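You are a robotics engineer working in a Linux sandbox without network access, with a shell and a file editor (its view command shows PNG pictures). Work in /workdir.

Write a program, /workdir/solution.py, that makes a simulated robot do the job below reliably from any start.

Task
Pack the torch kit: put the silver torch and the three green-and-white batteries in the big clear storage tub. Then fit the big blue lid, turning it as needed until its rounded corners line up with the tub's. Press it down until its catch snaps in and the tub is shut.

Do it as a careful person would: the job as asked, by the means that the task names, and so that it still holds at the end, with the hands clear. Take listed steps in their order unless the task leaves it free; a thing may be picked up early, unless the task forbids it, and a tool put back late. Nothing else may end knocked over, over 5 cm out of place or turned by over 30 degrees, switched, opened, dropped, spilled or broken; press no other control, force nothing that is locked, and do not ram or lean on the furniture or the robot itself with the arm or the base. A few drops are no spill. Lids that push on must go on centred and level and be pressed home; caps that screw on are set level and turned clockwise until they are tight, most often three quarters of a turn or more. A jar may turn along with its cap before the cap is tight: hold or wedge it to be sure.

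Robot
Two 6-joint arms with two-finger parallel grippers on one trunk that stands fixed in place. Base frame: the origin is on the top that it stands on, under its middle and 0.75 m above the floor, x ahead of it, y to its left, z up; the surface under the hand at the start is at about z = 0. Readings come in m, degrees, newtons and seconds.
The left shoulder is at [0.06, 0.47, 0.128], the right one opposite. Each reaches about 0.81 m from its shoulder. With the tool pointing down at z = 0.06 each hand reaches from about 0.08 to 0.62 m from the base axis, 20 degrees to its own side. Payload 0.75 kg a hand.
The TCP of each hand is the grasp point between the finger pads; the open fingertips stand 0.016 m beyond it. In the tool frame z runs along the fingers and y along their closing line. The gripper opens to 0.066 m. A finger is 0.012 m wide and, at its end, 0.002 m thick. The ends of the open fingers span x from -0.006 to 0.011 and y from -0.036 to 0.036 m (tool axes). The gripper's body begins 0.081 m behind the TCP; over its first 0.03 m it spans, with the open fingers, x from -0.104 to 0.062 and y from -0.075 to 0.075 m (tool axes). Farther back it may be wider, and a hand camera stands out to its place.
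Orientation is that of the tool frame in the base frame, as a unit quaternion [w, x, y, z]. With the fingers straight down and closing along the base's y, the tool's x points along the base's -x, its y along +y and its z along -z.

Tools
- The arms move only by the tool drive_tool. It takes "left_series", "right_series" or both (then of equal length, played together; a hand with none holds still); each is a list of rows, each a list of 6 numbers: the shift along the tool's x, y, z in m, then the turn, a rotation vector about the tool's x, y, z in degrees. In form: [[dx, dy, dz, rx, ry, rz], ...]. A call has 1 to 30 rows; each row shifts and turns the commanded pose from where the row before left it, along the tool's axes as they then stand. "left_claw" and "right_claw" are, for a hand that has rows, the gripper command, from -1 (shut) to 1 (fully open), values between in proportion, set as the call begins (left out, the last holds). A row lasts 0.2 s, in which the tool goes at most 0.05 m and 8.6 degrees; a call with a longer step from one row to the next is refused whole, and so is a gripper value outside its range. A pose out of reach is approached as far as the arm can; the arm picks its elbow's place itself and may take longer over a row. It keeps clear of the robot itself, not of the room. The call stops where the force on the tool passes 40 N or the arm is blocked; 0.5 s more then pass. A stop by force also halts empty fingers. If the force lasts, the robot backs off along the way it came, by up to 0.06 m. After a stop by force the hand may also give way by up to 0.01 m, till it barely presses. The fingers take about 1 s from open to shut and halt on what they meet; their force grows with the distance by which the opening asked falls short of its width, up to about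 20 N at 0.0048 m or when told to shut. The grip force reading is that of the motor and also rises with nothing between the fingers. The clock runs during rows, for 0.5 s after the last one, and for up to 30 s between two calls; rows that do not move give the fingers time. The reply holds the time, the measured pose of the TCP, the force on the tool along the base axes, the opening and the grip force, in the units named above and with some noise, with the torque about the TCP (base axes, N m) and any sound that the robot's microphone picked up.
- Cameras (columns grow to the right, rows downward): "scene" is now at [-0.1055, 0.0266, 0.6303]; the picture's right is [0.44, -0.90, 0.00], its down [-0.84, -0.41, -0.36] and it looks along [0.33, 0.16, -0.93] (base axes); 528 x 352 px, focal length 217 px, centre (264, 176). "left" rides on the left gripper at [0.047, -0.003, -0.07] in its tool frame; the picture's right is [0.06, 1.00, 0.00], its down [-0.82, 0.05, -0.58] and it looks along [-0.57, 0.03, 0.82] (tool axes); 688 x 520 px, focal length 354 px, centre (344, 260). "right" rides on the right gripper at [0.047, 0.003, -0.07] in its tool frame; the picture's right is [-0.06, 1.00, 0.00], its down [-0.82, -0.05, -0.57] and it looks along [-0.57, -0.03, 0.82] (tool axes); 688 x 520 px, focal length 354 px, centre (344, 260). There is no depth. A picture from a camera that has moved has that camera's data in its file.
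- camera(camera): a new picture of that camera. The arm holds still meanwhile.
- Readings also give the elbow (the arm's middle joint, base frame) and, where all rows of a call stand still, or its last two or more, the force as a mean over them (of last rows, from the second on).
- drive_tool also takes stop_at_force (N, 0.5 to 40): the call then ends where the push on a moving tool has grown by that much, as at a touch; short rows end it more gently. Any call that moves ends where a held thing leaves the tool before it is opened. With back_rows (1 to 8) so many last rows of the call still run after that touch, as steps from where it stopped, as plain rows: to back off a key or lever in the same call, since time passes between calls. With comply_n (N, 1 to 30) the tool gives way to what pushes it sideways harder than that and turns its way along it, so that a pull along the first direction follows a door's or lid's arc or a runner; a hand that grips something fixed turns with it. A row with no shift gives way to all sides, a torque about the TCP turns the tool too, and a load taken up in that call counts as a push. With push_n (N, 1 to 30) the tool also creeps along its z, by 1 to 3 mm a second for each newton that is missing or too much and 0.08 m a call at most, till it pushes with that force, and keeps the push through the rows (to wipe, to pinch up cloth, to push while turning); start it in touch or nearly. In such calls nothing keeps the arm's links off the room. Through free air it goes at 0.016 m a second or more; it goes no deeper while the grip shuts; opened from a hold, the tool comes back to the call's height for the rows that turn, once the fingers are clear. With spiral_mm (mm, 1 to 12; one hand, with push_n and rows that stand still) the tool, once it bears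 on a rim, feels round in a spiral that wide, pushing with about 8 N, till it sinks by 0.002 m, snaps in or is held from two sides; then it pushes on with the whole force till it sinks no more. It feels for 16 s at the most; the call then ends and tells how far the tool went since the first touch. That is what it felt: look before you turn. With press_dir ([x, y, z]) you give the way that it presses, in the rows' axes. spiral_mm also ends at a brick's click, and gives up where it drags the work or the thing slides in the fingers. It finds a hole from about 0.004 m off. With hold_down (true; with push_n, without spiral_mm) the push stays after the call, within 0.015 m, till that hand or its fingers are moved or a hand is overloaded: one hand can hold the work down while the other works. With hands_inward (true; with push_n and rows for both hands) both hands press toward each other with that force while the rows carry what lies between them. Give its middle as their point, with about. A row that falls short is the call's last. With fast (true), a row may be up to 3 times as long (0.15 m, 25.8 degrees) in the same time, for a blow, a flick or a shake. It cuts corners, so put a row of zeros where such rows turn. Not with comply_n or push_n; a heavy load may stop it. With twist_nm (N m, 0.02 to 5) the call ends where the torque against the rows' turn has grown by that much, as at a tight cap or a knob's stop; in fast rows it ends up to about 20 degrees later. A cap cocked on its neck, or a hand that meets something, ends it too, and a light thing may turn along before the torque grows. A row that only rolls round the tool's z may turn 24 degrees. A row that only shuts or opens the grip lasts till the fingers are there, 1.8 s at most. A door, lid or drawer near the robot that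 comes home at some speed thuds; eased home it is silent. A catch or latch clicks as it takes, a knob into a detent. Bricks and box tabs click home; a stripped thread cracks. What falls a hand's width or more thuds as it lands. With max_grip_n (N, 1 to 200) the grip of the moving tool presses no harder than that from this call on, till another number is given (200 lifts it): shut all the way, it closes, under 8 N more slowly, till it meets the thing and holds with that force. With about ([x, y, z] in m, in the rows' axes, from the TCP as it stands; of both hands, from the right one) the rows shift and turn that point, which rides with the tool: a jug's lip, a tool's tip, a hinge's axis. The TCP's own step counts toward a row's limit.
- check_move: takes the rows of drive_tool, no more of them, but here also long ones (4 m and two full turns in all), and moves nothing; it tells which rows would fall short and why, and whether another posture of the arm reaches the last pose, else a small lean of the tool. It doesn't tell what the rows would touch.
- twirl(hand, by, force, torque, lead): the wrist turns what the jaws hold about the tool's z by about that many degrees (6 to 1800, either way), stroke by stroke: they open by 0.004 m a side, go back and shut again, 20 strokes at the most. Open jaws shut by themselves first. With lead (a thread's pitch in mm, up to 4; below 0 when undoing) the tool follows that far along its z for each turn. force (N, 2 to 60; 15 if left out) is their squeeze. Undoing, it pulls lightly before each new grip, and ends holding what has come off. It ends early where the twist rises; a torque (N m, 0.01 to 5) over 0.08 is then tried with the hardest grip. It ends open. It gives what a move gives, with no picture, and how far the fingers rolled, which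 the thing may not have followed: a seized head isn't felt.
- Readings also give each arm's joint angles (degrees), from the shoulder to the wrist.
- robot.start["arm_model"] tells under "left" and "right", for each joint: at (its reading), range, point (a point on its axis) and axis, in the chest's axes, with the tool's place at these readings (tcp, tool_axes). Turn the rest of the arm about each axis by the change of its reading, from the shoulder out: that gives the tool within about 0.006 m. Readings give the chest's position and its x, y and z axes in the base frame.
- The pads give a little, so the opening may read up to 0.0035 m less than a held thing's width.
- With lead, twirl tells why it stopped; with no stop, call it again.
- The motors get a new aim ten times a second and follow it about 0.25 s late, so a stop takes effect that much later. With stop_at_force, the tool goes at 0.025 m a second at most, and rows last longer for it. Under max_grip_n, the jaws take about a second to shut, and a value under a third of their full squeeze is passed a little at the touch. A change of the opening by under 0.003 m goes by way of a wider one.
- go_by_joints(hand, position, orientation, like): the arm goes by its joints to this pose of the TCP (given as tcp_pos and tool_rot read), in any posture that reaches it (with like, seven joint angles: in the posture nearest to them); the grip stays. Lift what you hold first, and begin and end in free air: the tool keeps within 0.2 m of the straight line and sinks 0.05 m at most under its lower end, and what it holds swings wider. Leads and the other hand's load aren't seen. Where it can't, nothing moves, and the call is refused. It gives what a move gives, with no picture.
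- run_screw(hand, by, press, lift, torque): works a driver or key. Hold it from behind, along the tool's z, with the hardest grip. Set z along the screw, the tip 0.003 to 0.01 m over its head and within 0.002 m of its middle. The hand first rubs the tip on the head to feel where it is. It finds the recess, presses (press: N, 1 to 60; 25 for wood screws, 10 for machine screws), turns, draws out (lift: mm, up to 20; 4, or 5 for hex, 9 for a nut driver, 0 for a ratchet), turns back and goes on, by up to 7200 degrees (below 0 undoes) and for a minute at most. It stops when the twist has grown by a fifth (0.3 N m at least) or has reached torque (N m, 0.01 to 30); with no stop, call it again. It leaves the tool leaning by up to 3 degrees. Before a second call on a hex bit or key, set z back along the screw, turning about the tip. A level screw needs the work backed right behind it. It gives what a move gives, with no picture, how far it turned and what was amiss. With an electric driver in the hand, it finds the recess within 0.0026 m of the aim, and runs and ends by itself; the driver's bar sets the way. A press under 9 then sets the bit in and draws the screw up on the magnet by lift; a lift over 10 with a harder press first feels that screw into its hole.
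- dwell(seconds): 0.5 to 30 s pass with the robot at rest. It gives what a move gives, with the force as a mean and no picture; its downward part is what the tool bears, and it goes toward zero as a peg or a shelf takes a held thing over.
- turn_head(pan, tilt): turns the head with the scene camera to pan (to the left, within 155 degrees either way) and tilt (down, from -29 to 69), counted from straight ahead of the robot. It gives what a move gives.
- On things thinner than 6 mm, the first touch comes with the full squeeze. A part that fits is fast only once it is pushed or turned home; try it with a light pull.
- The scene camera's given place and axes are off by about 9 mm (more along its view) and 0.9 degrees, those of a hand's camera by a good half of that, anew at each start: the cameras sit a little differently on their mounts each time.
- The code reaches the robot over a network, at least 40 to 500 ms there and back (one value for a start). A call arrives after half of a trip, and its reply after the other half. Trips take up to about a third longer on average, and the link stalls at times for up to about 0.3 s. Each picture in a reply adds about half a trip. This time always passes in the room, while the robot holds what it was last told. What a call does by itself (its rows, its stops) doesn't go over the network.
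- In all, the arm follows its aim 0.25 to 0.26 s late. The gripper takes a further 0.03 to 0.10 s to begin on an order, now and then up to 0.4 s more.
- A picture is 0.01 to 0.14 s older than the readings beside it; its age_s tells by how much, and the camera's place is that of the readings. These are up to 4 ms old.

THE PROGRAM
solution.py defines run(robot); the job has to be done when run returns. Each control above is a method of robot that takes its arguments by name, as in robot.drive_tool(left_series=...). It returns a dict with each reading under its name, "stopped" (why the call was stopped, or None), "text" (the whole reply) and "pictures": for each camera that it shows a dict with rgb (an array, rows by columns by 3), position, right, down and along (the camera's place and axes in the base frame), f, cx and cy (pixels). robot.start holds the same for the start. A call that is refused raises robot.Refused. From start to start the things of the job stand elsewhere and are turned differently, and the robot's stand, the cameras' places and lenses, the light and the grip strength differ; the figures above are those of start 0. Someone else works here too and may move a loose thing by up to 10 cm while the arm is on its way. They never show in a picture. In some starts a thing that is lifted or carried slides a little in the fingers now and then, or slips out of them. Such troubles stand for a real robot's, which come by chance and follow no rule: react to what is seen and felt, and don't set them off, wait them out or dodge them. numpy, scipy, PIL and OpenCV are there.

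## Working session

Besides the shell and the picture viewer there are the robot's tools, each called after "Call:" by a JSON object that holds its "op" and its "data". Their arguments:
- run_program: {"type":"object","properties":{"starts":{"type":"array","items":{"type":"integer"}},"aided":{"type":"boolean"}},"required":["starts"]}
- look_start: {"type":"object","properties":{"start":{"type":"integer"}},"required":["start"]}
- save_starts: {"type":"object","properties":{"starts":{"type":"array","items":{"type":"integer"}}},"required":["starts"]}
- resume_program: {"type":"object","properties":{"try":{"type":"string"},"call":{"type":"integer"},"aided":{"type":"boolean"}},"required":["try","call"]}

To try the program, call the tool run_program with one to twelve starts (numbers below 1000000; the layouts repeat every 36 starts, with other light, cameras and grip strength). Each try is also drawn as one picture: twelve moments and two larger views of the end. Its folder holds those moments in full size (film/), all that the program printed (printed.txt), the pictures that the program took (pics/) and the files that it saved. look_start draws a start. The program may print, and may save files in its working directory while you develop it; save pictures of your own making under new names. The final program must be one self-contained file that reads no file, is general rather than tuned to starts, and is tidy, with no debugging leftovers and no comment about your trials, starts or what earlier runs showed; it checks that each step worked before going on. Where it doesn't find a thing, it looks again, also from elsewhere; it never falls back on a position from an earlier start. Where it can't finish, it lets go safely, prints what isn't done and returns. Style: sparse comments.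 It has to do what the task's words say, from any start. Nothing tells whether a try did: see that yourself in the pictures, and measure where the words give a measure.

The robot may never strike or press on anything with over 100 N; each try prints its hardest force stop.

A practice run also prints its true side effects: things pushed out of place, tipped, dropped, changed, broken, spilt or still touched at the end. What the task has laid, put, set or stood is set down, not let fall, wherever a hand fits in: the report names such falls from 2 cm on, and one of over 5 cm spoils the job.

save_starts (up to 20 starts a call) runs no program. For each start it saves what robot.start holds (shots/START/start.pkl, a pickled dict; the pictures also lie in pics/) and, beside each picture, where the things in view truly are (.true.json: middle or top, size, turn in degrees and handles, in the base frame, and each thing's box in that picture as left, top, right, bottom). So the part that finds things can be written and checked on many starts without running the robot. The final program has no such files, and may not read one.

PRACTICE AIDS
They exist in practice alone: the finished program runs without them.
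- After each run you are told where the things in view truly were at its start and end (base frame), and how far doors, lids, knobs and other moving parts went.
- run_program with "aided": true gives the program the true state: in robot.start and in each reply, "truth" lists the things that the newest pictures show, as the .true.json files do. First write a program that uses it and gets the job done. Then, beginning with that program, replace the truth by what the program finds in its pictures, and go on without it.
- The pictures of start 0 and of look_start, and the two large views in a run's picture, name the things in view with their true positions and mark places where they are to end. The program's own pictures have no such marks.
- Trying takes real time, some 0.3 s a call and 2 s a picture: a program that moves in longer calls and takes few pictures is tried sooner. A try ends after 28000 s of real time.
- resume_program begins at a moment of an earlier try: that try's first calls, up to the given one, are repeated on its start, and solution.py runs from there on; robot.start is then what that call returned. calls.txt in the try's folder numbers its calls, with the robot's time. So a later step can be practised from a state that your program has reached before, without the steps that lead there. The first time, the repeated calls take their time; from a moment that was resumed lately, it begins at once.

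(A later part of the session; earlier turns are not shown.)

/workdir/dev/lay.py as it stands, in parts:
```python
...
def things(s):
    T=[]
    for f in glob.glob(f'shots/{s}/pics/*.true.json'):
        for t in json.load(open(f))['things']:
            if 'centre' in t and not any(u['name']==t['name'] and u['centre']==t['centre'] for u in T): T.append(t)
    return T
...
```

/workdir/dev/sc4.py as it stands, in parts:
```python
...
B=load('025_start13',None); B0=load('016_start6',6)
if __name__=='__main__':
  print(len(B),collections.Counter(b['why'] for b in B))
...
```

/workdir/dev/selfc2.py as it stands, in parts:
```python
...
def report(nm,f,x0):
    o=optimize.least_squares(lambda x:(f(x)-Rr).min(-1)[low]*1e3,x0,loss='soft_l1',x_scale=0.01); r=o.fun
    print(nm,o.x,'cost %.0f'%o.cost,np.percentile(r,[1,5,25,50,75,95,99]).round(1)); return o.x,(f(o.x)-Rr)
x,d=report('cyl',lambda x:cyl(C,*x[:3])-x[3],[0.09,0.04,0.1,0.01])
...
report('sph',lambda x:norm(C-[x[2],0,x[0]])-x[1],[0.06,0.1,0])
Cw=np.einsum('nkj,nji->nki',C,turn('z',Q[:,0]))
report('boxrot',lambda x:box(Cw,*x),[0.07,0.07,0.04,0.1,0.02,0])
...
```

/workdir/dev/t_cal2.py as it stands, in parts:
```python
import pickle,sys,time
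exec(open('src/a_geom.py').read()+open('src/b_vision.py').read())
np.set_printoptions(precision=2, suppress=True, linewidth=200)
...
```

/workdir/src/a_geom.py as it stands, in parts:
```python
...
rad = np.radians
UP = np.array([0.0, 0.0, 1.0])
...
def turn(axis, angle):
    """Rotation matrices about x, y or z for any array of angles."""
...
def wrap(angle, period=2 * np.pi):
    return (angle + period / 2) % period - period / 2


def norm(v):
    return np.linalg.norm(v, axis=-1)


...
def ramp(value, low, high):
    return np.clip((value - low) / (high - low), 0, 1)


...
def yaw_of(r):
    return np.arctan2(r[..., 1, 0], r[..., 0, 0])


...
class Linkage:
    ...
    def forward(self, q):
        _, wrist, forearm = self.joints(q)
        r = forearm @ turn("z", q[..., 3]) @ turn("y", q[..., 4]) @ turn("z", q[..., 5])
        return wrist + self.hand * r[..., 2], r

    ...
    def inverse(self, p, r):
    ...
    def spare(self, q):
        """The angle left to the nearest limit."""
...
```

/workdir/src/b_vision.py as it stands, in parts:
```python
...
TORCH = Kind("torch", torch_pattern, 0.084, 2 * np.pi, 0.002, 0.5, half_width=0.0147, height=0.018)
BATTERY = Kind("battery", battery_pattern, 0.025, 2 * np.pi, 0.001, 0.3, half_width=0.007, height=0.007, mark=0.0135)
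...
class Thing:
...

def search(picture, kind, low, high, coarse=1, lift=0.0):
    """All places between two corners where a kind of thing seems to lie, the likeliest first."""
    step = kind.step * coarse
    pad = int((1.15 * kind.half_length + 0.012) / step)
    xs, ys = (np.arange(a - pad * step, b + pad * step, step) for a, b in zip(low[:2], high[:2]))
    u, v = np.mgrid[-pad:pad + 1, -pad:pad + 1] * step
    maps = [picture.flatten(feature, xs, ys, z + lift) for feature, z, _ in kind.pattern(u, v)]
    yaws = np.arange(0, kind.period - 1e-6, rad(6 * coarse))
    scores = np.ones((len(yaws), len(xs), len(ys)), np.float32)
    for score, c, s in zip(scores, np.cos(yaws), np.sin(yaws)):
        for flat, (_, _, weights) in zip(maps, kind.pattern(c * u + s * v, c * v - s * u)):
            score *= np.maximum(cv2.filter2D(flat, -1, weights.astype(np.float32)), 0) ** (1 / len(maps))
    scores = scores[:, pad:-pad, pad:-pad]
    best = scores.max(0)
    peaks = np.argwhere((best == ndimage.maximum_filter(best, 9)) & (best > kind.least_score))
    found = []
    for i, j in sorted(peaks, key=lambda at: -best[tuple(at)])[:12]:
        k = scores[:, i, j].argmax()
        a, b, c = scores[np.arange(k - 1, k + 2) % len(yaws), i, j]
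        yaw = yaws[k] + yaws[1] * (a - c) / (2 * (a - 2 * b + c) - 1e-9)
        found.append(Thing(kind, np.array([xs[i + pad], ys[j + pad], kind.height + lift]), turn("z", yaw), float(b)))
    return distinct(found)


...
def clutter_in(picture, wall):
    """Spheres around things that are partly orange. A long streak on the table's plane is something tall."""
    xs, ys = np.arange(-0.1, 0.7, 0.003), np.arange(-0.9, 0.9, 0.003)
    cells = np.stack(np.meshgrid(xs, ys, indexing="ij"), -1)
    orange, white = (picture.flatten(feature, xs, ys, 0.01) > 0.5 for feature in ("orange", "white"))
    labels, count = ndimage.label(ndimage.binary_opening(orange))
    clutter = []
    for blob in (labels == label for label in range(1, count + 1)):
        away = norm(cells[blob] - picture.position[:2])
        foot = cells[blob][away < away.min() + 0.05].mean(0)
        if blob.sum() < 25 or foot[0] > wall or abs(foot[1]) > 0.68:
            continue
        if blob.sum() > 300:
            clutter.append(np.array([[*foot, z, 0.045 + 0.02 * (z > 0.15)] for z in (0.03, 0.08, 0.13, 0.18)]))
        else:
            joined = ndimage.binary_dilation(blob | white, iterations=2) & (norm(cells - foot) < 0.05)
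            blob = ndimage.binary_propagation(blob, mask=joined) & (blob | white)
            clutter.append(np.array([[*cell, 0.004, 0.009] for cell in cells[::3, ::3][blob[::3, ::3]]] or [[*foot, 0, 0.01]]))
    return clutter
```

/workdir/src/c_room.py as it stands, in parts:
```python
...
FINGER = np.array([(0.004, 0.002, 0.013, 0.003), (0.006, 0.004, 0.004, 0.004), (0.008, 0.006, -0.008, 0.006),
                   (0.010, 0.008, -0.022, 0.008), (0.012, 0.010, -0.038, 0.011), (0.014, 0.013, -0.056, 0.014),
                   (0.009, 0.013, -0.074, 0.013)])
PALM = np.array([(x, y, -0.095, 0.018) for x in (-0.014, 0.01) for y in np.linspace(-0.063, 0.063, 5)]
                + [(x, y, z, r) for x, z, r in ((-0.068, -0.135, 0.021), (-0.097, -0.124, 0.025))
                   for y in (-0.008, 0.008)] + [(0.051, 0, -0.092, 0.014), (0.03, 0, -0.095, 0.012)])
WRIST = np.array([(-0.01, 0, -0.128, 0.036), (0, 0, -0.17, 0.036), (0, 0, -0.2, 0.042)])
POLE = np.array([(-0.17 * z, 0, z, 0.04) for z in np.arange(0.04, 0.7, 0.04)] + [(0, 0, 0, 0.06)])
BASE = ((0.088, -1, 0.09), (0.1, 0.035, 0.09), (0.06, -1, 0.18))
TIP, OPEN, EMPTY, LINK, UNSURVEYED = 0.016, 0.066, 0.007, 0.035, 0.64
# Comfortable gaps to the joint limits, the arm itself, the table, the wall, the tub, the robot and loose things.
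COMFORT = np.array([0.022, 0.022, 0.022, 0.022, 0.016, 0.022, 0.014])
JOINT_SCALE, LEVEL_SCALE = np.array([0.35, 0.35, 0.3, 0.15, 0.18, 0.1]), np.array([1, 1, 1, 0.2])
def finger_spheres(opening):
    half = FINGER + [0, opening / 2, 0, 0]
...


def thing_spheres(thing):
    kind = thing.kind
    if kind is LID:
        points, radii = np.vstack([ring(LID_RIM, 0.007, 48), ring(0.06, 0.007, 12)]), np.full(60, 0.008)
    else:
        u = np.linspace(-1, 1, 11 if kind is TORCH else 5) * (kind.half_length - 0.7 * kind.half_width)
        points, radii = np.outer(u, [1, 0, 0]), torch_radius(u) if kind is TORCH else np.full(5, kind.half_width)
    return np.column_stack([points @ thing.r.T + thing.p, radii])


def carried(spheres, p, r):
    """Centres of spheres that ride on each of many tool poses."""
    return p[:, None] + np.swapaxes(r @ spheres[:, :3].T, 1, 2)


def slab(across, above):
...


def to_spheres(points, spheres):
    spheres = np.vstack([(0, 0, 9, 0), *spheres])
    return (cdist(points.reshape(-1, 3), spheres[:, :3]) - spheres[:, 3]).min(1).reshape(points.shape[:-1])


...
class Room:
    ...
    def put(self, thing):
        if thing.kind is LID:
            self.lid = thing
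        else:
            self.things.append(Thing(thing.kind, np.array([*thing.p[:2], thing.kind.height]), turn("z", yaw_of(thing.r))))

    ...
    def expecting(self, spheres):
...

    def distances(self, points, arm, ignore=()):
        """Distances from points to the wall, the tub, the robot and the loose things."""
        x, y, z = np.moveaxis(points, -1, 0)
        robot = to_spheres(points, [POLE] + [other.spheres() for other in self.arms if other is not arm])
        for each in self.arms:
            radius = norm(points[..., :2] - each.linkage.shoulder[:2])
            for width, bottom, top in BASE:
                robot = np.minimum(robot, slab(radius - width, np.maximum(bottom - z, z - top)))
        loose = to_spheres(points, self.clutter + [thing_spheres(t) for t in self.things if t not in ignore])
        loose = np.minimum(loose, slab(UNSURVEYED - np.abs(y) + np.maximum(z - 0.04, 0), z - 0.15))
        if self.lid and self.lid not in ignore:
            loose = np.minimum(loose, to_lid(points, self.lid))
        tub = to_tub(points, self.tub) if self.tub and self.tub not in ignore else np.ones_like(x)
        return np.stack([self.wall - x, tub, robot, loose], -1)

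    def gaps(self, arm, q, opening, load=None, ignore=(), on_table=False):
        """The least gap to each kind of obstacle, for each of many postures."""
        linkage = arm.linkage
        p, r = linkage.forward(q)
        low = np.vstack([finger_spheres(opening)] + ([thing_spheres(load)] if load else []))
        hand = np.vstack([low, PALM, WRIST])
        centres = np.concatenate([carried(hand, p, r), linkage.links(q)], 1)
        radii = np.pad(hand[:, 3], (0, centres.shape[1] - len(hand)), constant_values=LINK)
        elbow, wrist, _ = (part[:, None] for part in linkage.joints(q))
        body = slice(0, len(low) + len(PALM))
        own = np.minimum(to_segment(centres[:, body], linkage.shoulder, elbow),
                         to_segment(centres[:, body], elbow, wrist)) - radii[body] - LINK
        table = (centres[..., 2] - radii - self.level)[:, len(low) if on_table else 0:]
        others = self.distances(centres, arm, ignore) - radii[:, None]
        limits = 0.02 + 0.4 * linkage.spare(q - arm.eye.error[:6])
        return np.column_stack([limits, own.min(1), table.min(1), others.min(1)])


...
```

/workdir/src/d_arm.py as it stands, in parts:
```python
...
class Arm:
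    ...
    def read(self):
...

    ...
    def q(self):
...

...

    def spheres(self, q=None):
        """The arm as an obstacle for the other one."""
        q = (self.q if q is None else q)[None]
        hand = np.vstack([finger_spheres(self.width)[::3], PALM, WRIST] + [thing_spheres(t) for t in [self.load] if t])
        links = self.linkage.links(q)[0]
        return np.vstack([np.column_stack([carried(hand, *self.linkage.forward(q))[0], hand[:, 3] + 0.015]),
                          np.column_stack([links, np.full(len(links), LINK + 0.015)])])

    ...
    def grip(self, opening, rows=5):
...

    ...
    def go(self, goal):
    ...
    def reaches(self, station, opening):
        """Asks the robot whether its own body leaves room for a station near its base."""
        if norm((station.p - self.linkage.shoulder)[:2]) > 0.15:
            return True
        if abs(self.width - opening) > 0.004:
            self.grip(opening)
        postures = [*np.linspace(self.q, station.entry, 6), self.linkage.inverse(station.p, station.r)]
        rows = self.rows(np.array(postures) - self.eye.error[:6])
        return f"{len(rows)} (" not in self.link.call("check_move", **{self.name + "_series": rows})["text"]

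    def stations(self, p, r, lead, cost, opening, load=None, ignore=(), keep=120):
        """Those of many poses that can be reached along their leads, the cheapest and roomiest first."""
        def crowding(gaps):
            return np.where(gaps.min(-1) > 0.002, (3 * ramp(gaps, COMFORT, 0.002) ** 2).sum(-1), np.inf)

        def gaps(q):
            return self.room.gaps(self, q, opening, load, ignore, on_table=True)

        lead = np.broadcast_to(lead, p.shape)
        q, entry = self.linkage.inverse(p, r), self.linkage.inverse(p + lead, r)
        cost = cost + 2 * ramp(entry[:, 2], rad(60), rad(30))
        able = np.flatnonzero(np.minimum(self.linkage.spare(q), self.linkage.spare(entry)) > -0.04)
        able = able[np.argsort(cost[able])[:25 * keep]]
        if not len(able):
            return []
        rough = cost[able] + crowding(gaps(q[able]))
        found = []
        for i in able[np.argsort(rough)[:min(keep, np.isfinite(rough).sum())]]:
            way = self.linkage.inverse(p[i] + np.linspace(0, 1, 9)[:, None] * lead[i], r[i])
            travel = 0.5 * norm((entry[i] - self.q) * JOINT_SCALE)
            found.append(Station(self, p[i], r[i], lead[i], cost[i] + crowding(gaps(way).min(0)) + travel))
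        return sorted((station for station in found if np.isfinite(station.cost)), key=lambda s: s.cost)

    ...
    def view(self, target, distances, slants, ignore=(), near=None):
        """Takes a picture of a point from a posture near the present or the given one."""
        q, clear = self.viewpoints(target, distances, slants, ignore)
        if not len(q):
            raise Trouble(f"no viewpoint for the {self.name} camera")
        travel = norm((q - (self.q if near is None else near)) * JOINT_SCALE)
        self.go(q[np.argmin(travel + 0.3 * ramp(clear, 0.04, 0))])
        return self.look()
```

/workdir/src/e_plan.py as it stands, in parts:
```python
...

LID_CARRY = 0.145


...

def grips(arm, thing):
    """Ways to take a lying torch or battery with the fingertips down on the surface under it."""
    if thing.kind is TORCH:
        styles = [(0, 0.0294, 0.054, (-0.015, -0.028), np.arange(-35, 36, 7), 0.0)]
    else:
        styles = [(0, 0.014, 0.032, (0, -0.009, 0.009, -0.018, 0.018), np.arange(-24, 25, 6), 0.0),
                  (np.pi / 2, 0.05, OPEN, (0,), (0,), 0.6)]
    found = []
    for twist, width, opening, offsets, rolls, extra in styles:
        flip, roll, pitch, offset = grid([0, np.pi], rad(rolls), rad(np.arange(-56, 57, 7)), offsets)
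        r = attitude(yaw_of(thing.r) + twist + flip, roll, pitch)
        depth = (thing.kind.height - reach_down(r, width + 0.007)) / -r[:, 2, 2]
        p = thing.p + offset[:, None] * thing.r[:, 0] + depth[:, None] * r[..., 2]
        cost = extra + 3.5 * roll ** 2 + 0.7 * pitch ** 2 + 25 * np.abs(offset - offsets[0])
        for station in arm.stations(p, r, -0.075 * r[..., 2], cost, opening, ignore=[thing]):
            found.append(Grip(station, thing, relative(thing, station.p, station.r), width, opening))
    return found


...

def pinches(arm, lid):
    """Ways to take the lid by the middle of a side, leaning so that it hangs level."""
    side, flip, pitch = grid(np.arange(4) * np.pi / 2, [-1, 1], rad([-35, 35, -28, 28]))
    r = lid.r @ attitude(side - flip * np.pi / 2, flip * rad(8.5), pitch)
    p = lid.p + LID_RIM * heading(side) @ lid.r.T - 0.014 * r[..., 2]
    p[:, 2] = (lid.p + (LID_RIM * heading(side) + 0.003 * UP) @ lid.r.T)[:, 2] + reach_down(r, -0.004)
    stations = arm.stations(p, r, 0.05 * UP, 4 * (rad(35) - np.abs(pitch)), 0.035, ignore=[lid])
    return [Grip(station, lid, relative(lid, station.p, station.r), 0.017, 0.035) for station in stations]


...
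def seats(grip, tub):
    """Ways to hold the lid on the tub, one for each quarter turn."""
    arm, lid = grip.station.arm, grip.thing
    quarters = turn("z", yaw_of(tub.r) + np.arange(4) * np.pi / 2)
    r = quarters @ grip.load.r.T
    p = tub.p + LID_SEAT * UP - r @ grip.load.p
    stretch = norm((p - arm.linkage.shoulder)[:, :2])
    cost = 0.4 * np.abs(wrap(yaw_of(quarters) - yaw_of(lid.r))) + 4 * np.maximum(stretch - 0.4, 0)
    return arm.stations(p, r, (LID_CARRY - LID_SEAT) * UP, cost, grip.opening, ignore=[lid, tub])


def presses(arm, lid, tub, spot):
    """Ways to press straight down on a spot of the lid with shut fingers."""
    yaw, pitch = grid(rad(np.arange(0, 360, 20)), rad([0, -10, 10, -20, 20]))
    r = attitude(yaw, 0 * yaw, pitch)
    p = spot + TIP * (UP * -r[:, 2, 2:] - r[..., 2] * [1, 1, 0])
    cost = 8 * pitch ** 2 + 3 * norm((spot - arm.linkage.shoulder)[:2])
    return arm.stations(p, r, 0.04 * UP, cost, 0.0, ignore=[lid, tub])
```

```bash
cd /workdir && cat > dev/sc5.py <<'E'
exec(open('dev/sc4.py').read().split("if __name__")[0])
src=open('src/c_room.py').read(); exec(src[:src.index('def thing_spheres')]); exec(src[src.index('def carried'):src.index('def to_spheres')])
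A=[b for b in B+B0 if b['p'][2]<0.06]
def sph(b):
    H=np.vstack([finger_spheres(b['op']),PALM,WRIST]); return np.column_stack([H[:,:3]@b['R'].T+b['p'],H[:,3]])
C=np.array([sph(b) for b in A]); Rr=C[...,3]; C=C[...,:3]; az=np.array([np.arctan2(b['u'][1],b['u'][0]) for b in A]); Q=np.array([b['q'] for b in A])
rr=norm(C[...,:2]); z=C[...,2]
def report(nm,f,x0):
    o=optimize.least_squares(lambda x:f(np.array(x)).min(-1)*1e3,x0,loss='soft_l1',x_scale=0.01); r=o.fun
    print(nm,o.x,'cost %.0f'%o.cost,np.percentile(r,[1,5,25,50,75,95,99]).round(1)); return o.x,f(o.x)
cur=np.min([slab(rr-w,np.maximum(b-z,z-t)) for w,b,t in BASE],0)-Rr
print(len(A),'current',np.percentile(cur.min(1)*1e3,[1,5,25,50,75,95,99]).round(1),'new only',np.percentile(cur.min(1)[:len(B)]*1e3,[5,50,95]).round(1))
report('cyl',lambda x:slab(rr-x[0],z-x[1])-Rr,[0.1,0.09])
report('cylround',lambda x:slab(rr-x[0],np.maximum(x[3]-z,z-x[1]))-x[2]-Rr,[0.07,0.06,0.03,0.02])
def box(C,x): return slab(slab(abs(C[...,0]-x[5])-x[0],abs(C[...,1])-x[1]),np.maximum(x[2]-z,z-x[3]))-x[4]
x,d=report('box',lambda x:box(C,x)-Rr,[0.03,0.02,0.03,0.07,0.07,0])
Cw=np.einsum('nkj,nji->nki',C,turn('z',Q[:,0]))
report('boxrot',lambda x:box(Cw,x)-Rr,[0.03,0.02,0.03,0.07,0.07,0])
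ex=lambda x:np.r_[np.tile(x[:7],4),np.full(len(PALM)+len(WRIST),x[7])]
x,d=report('cyl+radii',lambda x:slab(rr-x[8],np.maximum(x[10]-z,z-x[9]))-0.02-ex(x),[*FINGER[:,3],0.018,0.08,0.07,0.0])
x,d=report('box+radii',lambda x:box(C,x[8:])-ex(x),[*FINGER[:,3],0.018,0.03,0.02,0.03,0.07,0.07,0])
r=d.min(1)*1e3
for a in range(-140,45,15):
    m=(az>rad(a))&(az<=rad(a+15)); print(a,m.sum(),np.percentile(r[m],[10,50,90]).round(1),np.percentile(cur.min(1)[m]*1e3,[10,50,90]).round(1))
for a in range(-180,180,30):
    m=(Q[:,5]>rad(a))&(Q[:,5]<=rad(a+30)); print('q6',a,m.sum(),np.percentile(r[m],[10,50,90]).round(1),np.percentile(cur.min(1)[m]*1e3,[10,50,90]).round(1))
E
python dev/sc5.py
```

```text
735 current [-12.4   1.3   8.8  12.7  16.1  20.5  24.1] new only [ 1.3 12.9 19.8]
cyl [0.109 0.104] cost 3577 [-15.5 -12.3  -5.4   0.    4.6  10.6  13.6]
cylround [ 0.208  0.189 -0.094 -0.054] cost 2132 [-12.2  -9.5  -3.3  -0.    2.7   6.1   9. ]
box [ 0.01   0.001  1.848 -1.749  1.795 -0.002] cost 777 [-3.8 -2.9 -1.3 -0.   1.4  4.1  6. ]
boxrot [ 2.344  0.007  0.059  0.057  0.064 -2.292] cost 2528 [-14.9 -10.4  -3.6   0.    3.2   6.8  11.6]
cyl+radii [-0.015 -0.008 -0.003  0.002  0.006  0.01   0.012  0.013  0.101  0.082  0.003] cost 2722 [-14.  -10.7  -3.9   0.    3.2   8.1  14.6]
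box+radii [ 0.003  0.006  0.009 -0.002  0.002  0.016  0.013 -0.01   0.024  0.017  0.063  0.076  0.089 -0.002] cost 1826 [-9.7 -6.8 -2.6  0.   2.5  6.1 12.6]
-140 39 [-5.3 -0.4  8.5] [10.4 14.2 25. ]
-125 65 [-4.5  1.2  5.8] [10.3 14.  18.6]
-110 63 [-1.7  3.   6.3] [ 5.1 11.4 17.8]
-95 60 [-6.7  1.7  6.8] [ 0.9  8.2 14.8]
-80 62 [-9.4 -4.1  0.3] [ 1.2  5.4 12. ]
-65 69 [-7.2 -2.8  0. ] [ 0.8 10.5 15.1]
-50 62 [-3.3 -0.4  2.2] [ 8.1 15.1 19. ]
-35 63 [-3.7  0.2  3.3] [ 8.1 14.6 20.1]
-20 54 [-3.8 -0.1  2.7] [ 8.  12.3 16.5]
-5 67 [-3.4 -0.7  3.1] [ 5.6 10.5 17.7]
10 50 [-1.8  1.5  5.2] [ 8.  13.4 19.8]
25 70 [-1.4  1.9  5.3] [11.6 17.5 21.2]
40 11 [0.2 1.9 4.4] [11.5 19.2 20.7]
q6 -180 54 [-5.8 -1.1  2.2] [-4.9  9.6 15.2]
q6 -150 36 [-3.9 -1.1  3.6] [ 6.4 11.8 17.2]
q6 -120 53 [-7.1 -1.3  3.2] [ 3.9 13.1 18.9]
q6 -90 51 [-3.9  0.7  4. ] [ 6.9 14.2 18.1]
q6 -60 47 [-4.6  1.9  6.1] [ 7.7 15.6 20.3]
q6 -30 133 [-4.8  0.8  4.7] [ 5.1 13.4 18.4]
q6 0 114 [-5.5 -0.3  4.8] [ 6.3 12.  18.2]
q6 30 57 [-4.1  1.2  7. ] [ 5.2 14.4 19.7]
q6 60 53 [-3.6  0.5  5.3] [ 4.6 13.4 19.8]
q6 90 36 [-3.9  0.6  5.1] [10.2 14.7 18.7]
q6 120 48 [-6.1 -0.7  4. ] [ 2.2 11.8 17.8]
q6 150 53 [-4.7 -1.2  3.2] [-1.5 10.3 15.1]
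```

```bash
cd /workdir && cat > dev/sc6.py <<'E'
exec(open('dev/sc5.py').read().split("cur=")[0])
U=np.array([b['u'] for b in A]); C0=C.copy(); rng=np.random.default_rng(0)
keep=np.flatnonzero(((norm(C[...,:2])-Rr)<0.14).any(0)); C=C[:,keep]; Rr=Rr[:,keep]; print(len(keep))
def resid(f):
    d0=f(C).min(1); d1=f(C+0.004*U[:,None]).min(1); return d0/np.clip((d1-d0)/0.004,0.3,2)*1e3
def rep(nm,mk,x0):
    o=optimize.least_squares(lambda x:resid(mk(x)),x0,loss='soft_l1',x_scale=0.01,max_nfev=40); r=o.fun
    print(nm,o.x,'cost %.0f'%o.cost,np.percentile(r,[1,5,25,50,75,95,99]).round(1),flush=True); return o.x,r
def sp(x):
    S=x.reshape(-1,4); return lambda C:(cdist(C.reshape(-1,3),S[:,:3])-S[:,3]).min(1).reshape(C.shape[:2])-Rr
def sym(x):
    S=x.reshape(-1,4); return sp(np.vstack([S,S*[1,-1,1,1]]))
rep('cyl',lambda x:lambda C:slab(norm(C[...,:2])-x[0],np.maximum(x[3]-C[...,2],C[...,2]-x[1]))-x[2]-Rr,[0.07,0.06,0.03,0.04])
rep('box',lambda x:lambda C:slab(slab(abs(C[...,0]-x[5])-x[0],abs(C[...,1])-x[1]),np.maximum(x[2]-C[...,2],C[...,2]-x[3]))-x[4]-Rr,[0.03,0.02,0.03,0.07,0.07,0])
rep('1',sp,[0,0,0.05,0.11])
for k in (1,2,3,4):
  for t in range(2):
    a=rng.uniform(0.2,2.6,k); x0=np.column_stack([0.04*np.cos(a),0.04*np.sin(a),rng.uniform(0.02,0.09,k),np.full(k,0.075)])
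    rep('sym%d'%k,sym,x0.ravel())
E
timeout 550 python dev/sc6.py
```

```text
47
cyl [0.068 0.059 0.048 0.054] cost 2770 [-15.3 -11.4  -3.9   0.    3.3   7.4  11.8]
box [ 0.026  0.018  0.072  0.034  0.093 -0.002] cost 2157 [-11.5  -7.4  -2.9   0.1   3.1   7.5  11.4]
1 [-0.002  0.005  0.051  0.115] cost 3399 [-22.9 -12.3  -4.4   0.2   3.9   8.8  13.1]
sym1 [ 0.001 -0.     0.052  0.112] cost 3552 [-25.2 -13.2  -4.4   0.3   4.1   9.4  14.8]
sym1 [ 0.001 -0.     0.051  0.112] cost 3553 [-24.3 -12.9  -4.4   0.3   4.3   9.5  14.9]
sym2 [ 0.042  0.028  0.055  0.07  -0.021  0.044  0.056  0.07 ] cost 1627 [-15.5  -4.9  -1.8   0.1   2.3   5.6   9.9]
sym2 [ 0.042  0.028  0.055  0.07  -0.021  0.041  0.057  0.072] cost 1621 [-16.   -4.9  -1.8   0.1   2.2   5.4   9. ]
sym3 [-0.027  0.016  0.046  0.065  0.042  0.028  0.055  0.07  -0.021  0.041  0.057  0.072] cost 1621 [-16.   -4.9  -1.8   0.1   2.2   5.4   9. ]
sym3 [ 0.018  0.018  0.046  0.08  -0.021  0.041  0.058  0.072  0.043  0.028  0.056  0.069] cost 1613 [-16.1  -5.   -1.8   0.2   2.1   5.4   9. ]
sym4 [-0.02   0.049  0.057  0.065  0.042  0.028  0.055  0.07  -0.039  0.021  0.035  0.063 -0.047  0.041  0.061  0.058] cost 1548 [-15.5  -5.   -1.8   0.1   2.2   5.5   8. ]
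sym4 [ 0.046  0.029  0.056  0.067 -0.021  0.041  0.057  0.072 -0.004  0.035  0.076  0.062  0.03   0.03   0.056  0.071] cost 1563 [-15.5  -5.   -1.8   0.1   1.9   5.    9.3]
```

```bash
cd /workdir && cp -r src /tmp/src_023 && python - <<'E'
import re
def sub(f,a,b,n=1):
    s=open(f).read(); assert s.count(a)>=1,(f,a); open(f,'w').write(s.replace(a,b) if n==0 else s.replace(a,b,n))
c='src/c_room.py'
sub(c,"BASE = ((0.088, -1, 0.09), (0.1, 0.035, 0.09), (0.06, -1, 0.18))\n",
"""# The robot keeps its hand out of these spheres around an arm's turret.
KEEP_OUT = np.array([(0.042, y, 0.055, 0.07) for y in (-0.028, 0.028)] + [(-0.09, 0, 0.03, 0.07)]
                    + [(-0.021, y, 0.057, 0.072) for y in (-0.041, 0.041)])
TURRET_RADIUS, TURRET_TOP = 0.058, 0.18
""")
sub(c,"""            radius = norm(points[..., :2] - each.linkage.shoulder[:2])
            for width, bottom, top in BASE:
                robot = np.minimum(robot, slab(radius - width, np.maximum(bottom - z, z - top)))
""","""            robot = np.minimum(robot, slab(each.radius(points) - TURRET_RADIUS, z - TURRET_TOP))
""")
sub(c,"""        table = (centres[..., 2]""","""        read, bare = q - arm.eye.error[:6], np.vstack([finger_spheres(opening), PALM])
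        base = to_spheres(carried(bare, *linkage.forward(read)) - linkage.shoulder * [1, 1, 0], [KEEP_OUT]) - bare[:, 3]
        table = (centres[..., 2]""")
sub(c,"""        limits = 0.02 + 0.4 * linkage.spare(q - arm.eye.error[:6])
        return np.column_stack([limits, own.min(1), table.min(1), others.min(1)])""","""        return np.column_stack([0.02 + 0.4 * linkage.spare(read), own.min(1), base.min(1), table.min(1), others.min(1)])""")
sub(c,"""# Comfortable gaps to the joint limits, the arm itself, the table, the wall, the tub, the robot and loose things.
COMFORT = np.array([0.022, 0.022, 0.022, 0.022, 0.016, 0.022, 0.014])""","""# Comfortable gaps to the joint limits, the arm, its base, the table, the wall, the tub, the robot and loose things.
COMFORT = np.array([0.022, 0.022, 0.016, 0.022, 0.022, 0.016, 0.022, 0.014])""")
sub(c,"""            self.things.append(Thing(thing.kind, np.array([*thing.p[:2], thing.kind.height]), turn("z", yaw_of(thing.r))))""",
"""            self.things.append(lying(thing))""")
sub('src/b_vision.py',"def search(picture",'''def lying(thing):
    return Thing(thing.kind, np.array([*thing.p[:2], thing.kind.height]), turn("z", yaw_of(thing.r)), thing.score)


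def search(picture''')
sub('src/b_vision.py',"""            clutter.append(np.array([[*cell, 0.004, 0.009] for cell in cells[::3, ::3][blob[::3, ::3]]] or [[*foot, 0, 0.01]]))""",
"""            clutter.append(np.array([[*cell, 0.004, 0.009] for cell in [foot, *cells[::3, ::3][blob[::3, ::3]]]]))""")
d='src/d_arm.py'
sub(d,"""    def spheres(self, q=None):""","""    def radius(self, points):
        return norm((points - self.linkage.shoulder)[..., :2])

    def spheres(self, q=None):""")
sub(d,"""        if norm((station.p - self.linkage.shoulder)[:2]) > 0.15:""","""        if self.radius(station.p) > 0.19:""")
sub(d,"""self.linkage.inverse(station.p, station.r)]
        rows""","""self.linkage.inverse(station.p - 0.003 * UP, station.r)]
        rows""")
sub(d,"""ignore=(), keep=120):
        \"\"\"Those of many poses that can be reached along their leads, the cheapest and roomiest first.\"\"\"""","""ignore=(), keep=120, stroke=None):
        \"\"\"Those of many poses that are free along their leads and a stroke, the cheapest and roomiest first.\"\"\"""")
sub(d,"""            way = self.linkage.inverse(p[i] + np.linspace(0, 1, 9)[:, None] * lead[i], r[i])
""","""            shifts = np.linspace(0, [lead[i]] + ([] if stroke is None else [stroke]), 9).reshape(-1, 3)
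            way = self.linkage.inverse(p[i] + shifts, r[i])
""")
sub(d,"""        self.go(q[np.argmin(travel + 0.3 * ramp(clear, 0.04, 0))])""","""        askew = self.linkage.forward(q)[1][:, 2, 1] ** 2
        self.go(q[np.argmin(travel + askew + 0.3 * ramp(clear, 0.04, 0))])""")
e='src/e_plan.py'
sub(e,"LID_CARRY = 0.145\n","""LID_CARRY = 0.165
# Grip styles: turn of the jaws from across the thing, its width, the opening, offsets along it, rolls, extra cost.
STYLES = {TORCH: [(0, 0.0294, 0.054, (-0.015, -0.028), np.arange(-35, 36, 7), 0.0)],
          BATTERY: [(0, 0.014, 0.032, (0, -0.009, 0.009, -0.018, 0.018), np.arange(-24, 25, 6), 0.0),
                    (np.pi / 2, 0.05, OPEN, (0,), (0,), 0.6)]}
BY_ONE_END = [(0, 0.014, 0.032, (0.018, -0.018, 0.022, -0.022), (0,), 0.0)]
""")
s=open(e).read(); a=s.index("    if thing.kind is TORCH:\n        styles"); b=s.index("    found = []\n    for twist")
open(e,'w').write(s[:a]+s[b:])
sub(e,"def grips(arm, thing):","def grips(arm, thing, styles):")
sub(e,"25 * np.abs(offset - offsets[0])","25 * (np.abs(offset) - abs(offsets[0]))")
sub(e,"def pinches(arm, lid):",'''def shoves(grip, thing):
    """Ways, each with its stroke, to push a battery end on and away from the turret with the side of a held one."""
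    arm, load = grip.station.arm, grip.load
    away = (thing.p - arm.linkage.shoulder) * [1, 1, 0]
    free_end = np.sign((grip.thing.p - grip.station.p) @ grip.thing.r[:, 0]) * grip.thing.r[:, 0]
    found = []
    for ahead in (thing.r[:, 0], -thing.r[:, 0]):
        inward = (away @ ahead) * ahead - away
        length = np.sqrt(max(0.14 ** 2 - inward @ inward, 0)) - away @ ahead
        stroke = (np.clip(length, 0.03, 0.13) + 0.012) * ahead
        r = turn("z", np.arctan2(np.cross(free_end, inward)[2], free_end @ inward)) @ grip.station.r
        overlap = np.array([0.013, 0.01, 0.007])
        p = thing.p - 0.044 * ahead + np.outer(overlap - load.kind.half_length, inward / norm(inward)) - r @ load.p
        cost = 20 * length + 150 * (overlap[0] - overlap)
        with arm.room.expecting([]):
            stations = arm.stations(p, np.array([r] * 3), 0.05 * UP - 0.3 * inward, cost, grip.width, load,
                                    [thing, grip.thing], stroke=stroke)
        found += [(station, stroke) for station in stations[:1]]
    return found


def pinches(arm, lid):''')
sub(e,"""        with arm.room.expecting([]):
            stations = arm.stations(p, np.array([r] * 3), 0.05 * UP - 0.3 * inward, cost, grip.width, load,
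                                    [thing, grip.thing], stroke=stroke)
""","""        stations = arm.stations(p, np.array([r] * 3), 0.05 * UP - 0.3 * inward, cost, grip.width, load,
                                [thing, grip.thing], stroke=stroke)
""")
sub(e,"norm((p - arm.linkage.shoulder)[:, :2])","arm.radius(p)")
sub(e,"""    stretch = arm.radius(p)
    cost = 0.4 * np.abs(wrap(yaw_of(quarters) - yaw_of(lid.r))) + 4 * np.maximum(stretch - 0.4, 0)""","""    cost = 0.4 * np.abs(wrap(yaw_of(quarters) - yaw_of(lid.r))) + 4 * np.maximum(arm.radius(p) - 0.4, 0)""")
sub(e,"norm((spot - arm.linkage.shoulder)[:2])","arm.radius(spot)")
E
grep -n "linkage.shoulder" src/f_job.py
```

```text
31:        return min(self.arms, key=lambda arm: norm(arm.linkage.shoulder - point))
275:                and norm((thing.p - other.linkage.shoulder)[:2]) > 0.58:
278:                      if not self.in_tub(place) and norm((place.p - other.linkage.shoulder)[:2]) < 0.57][:1]
```

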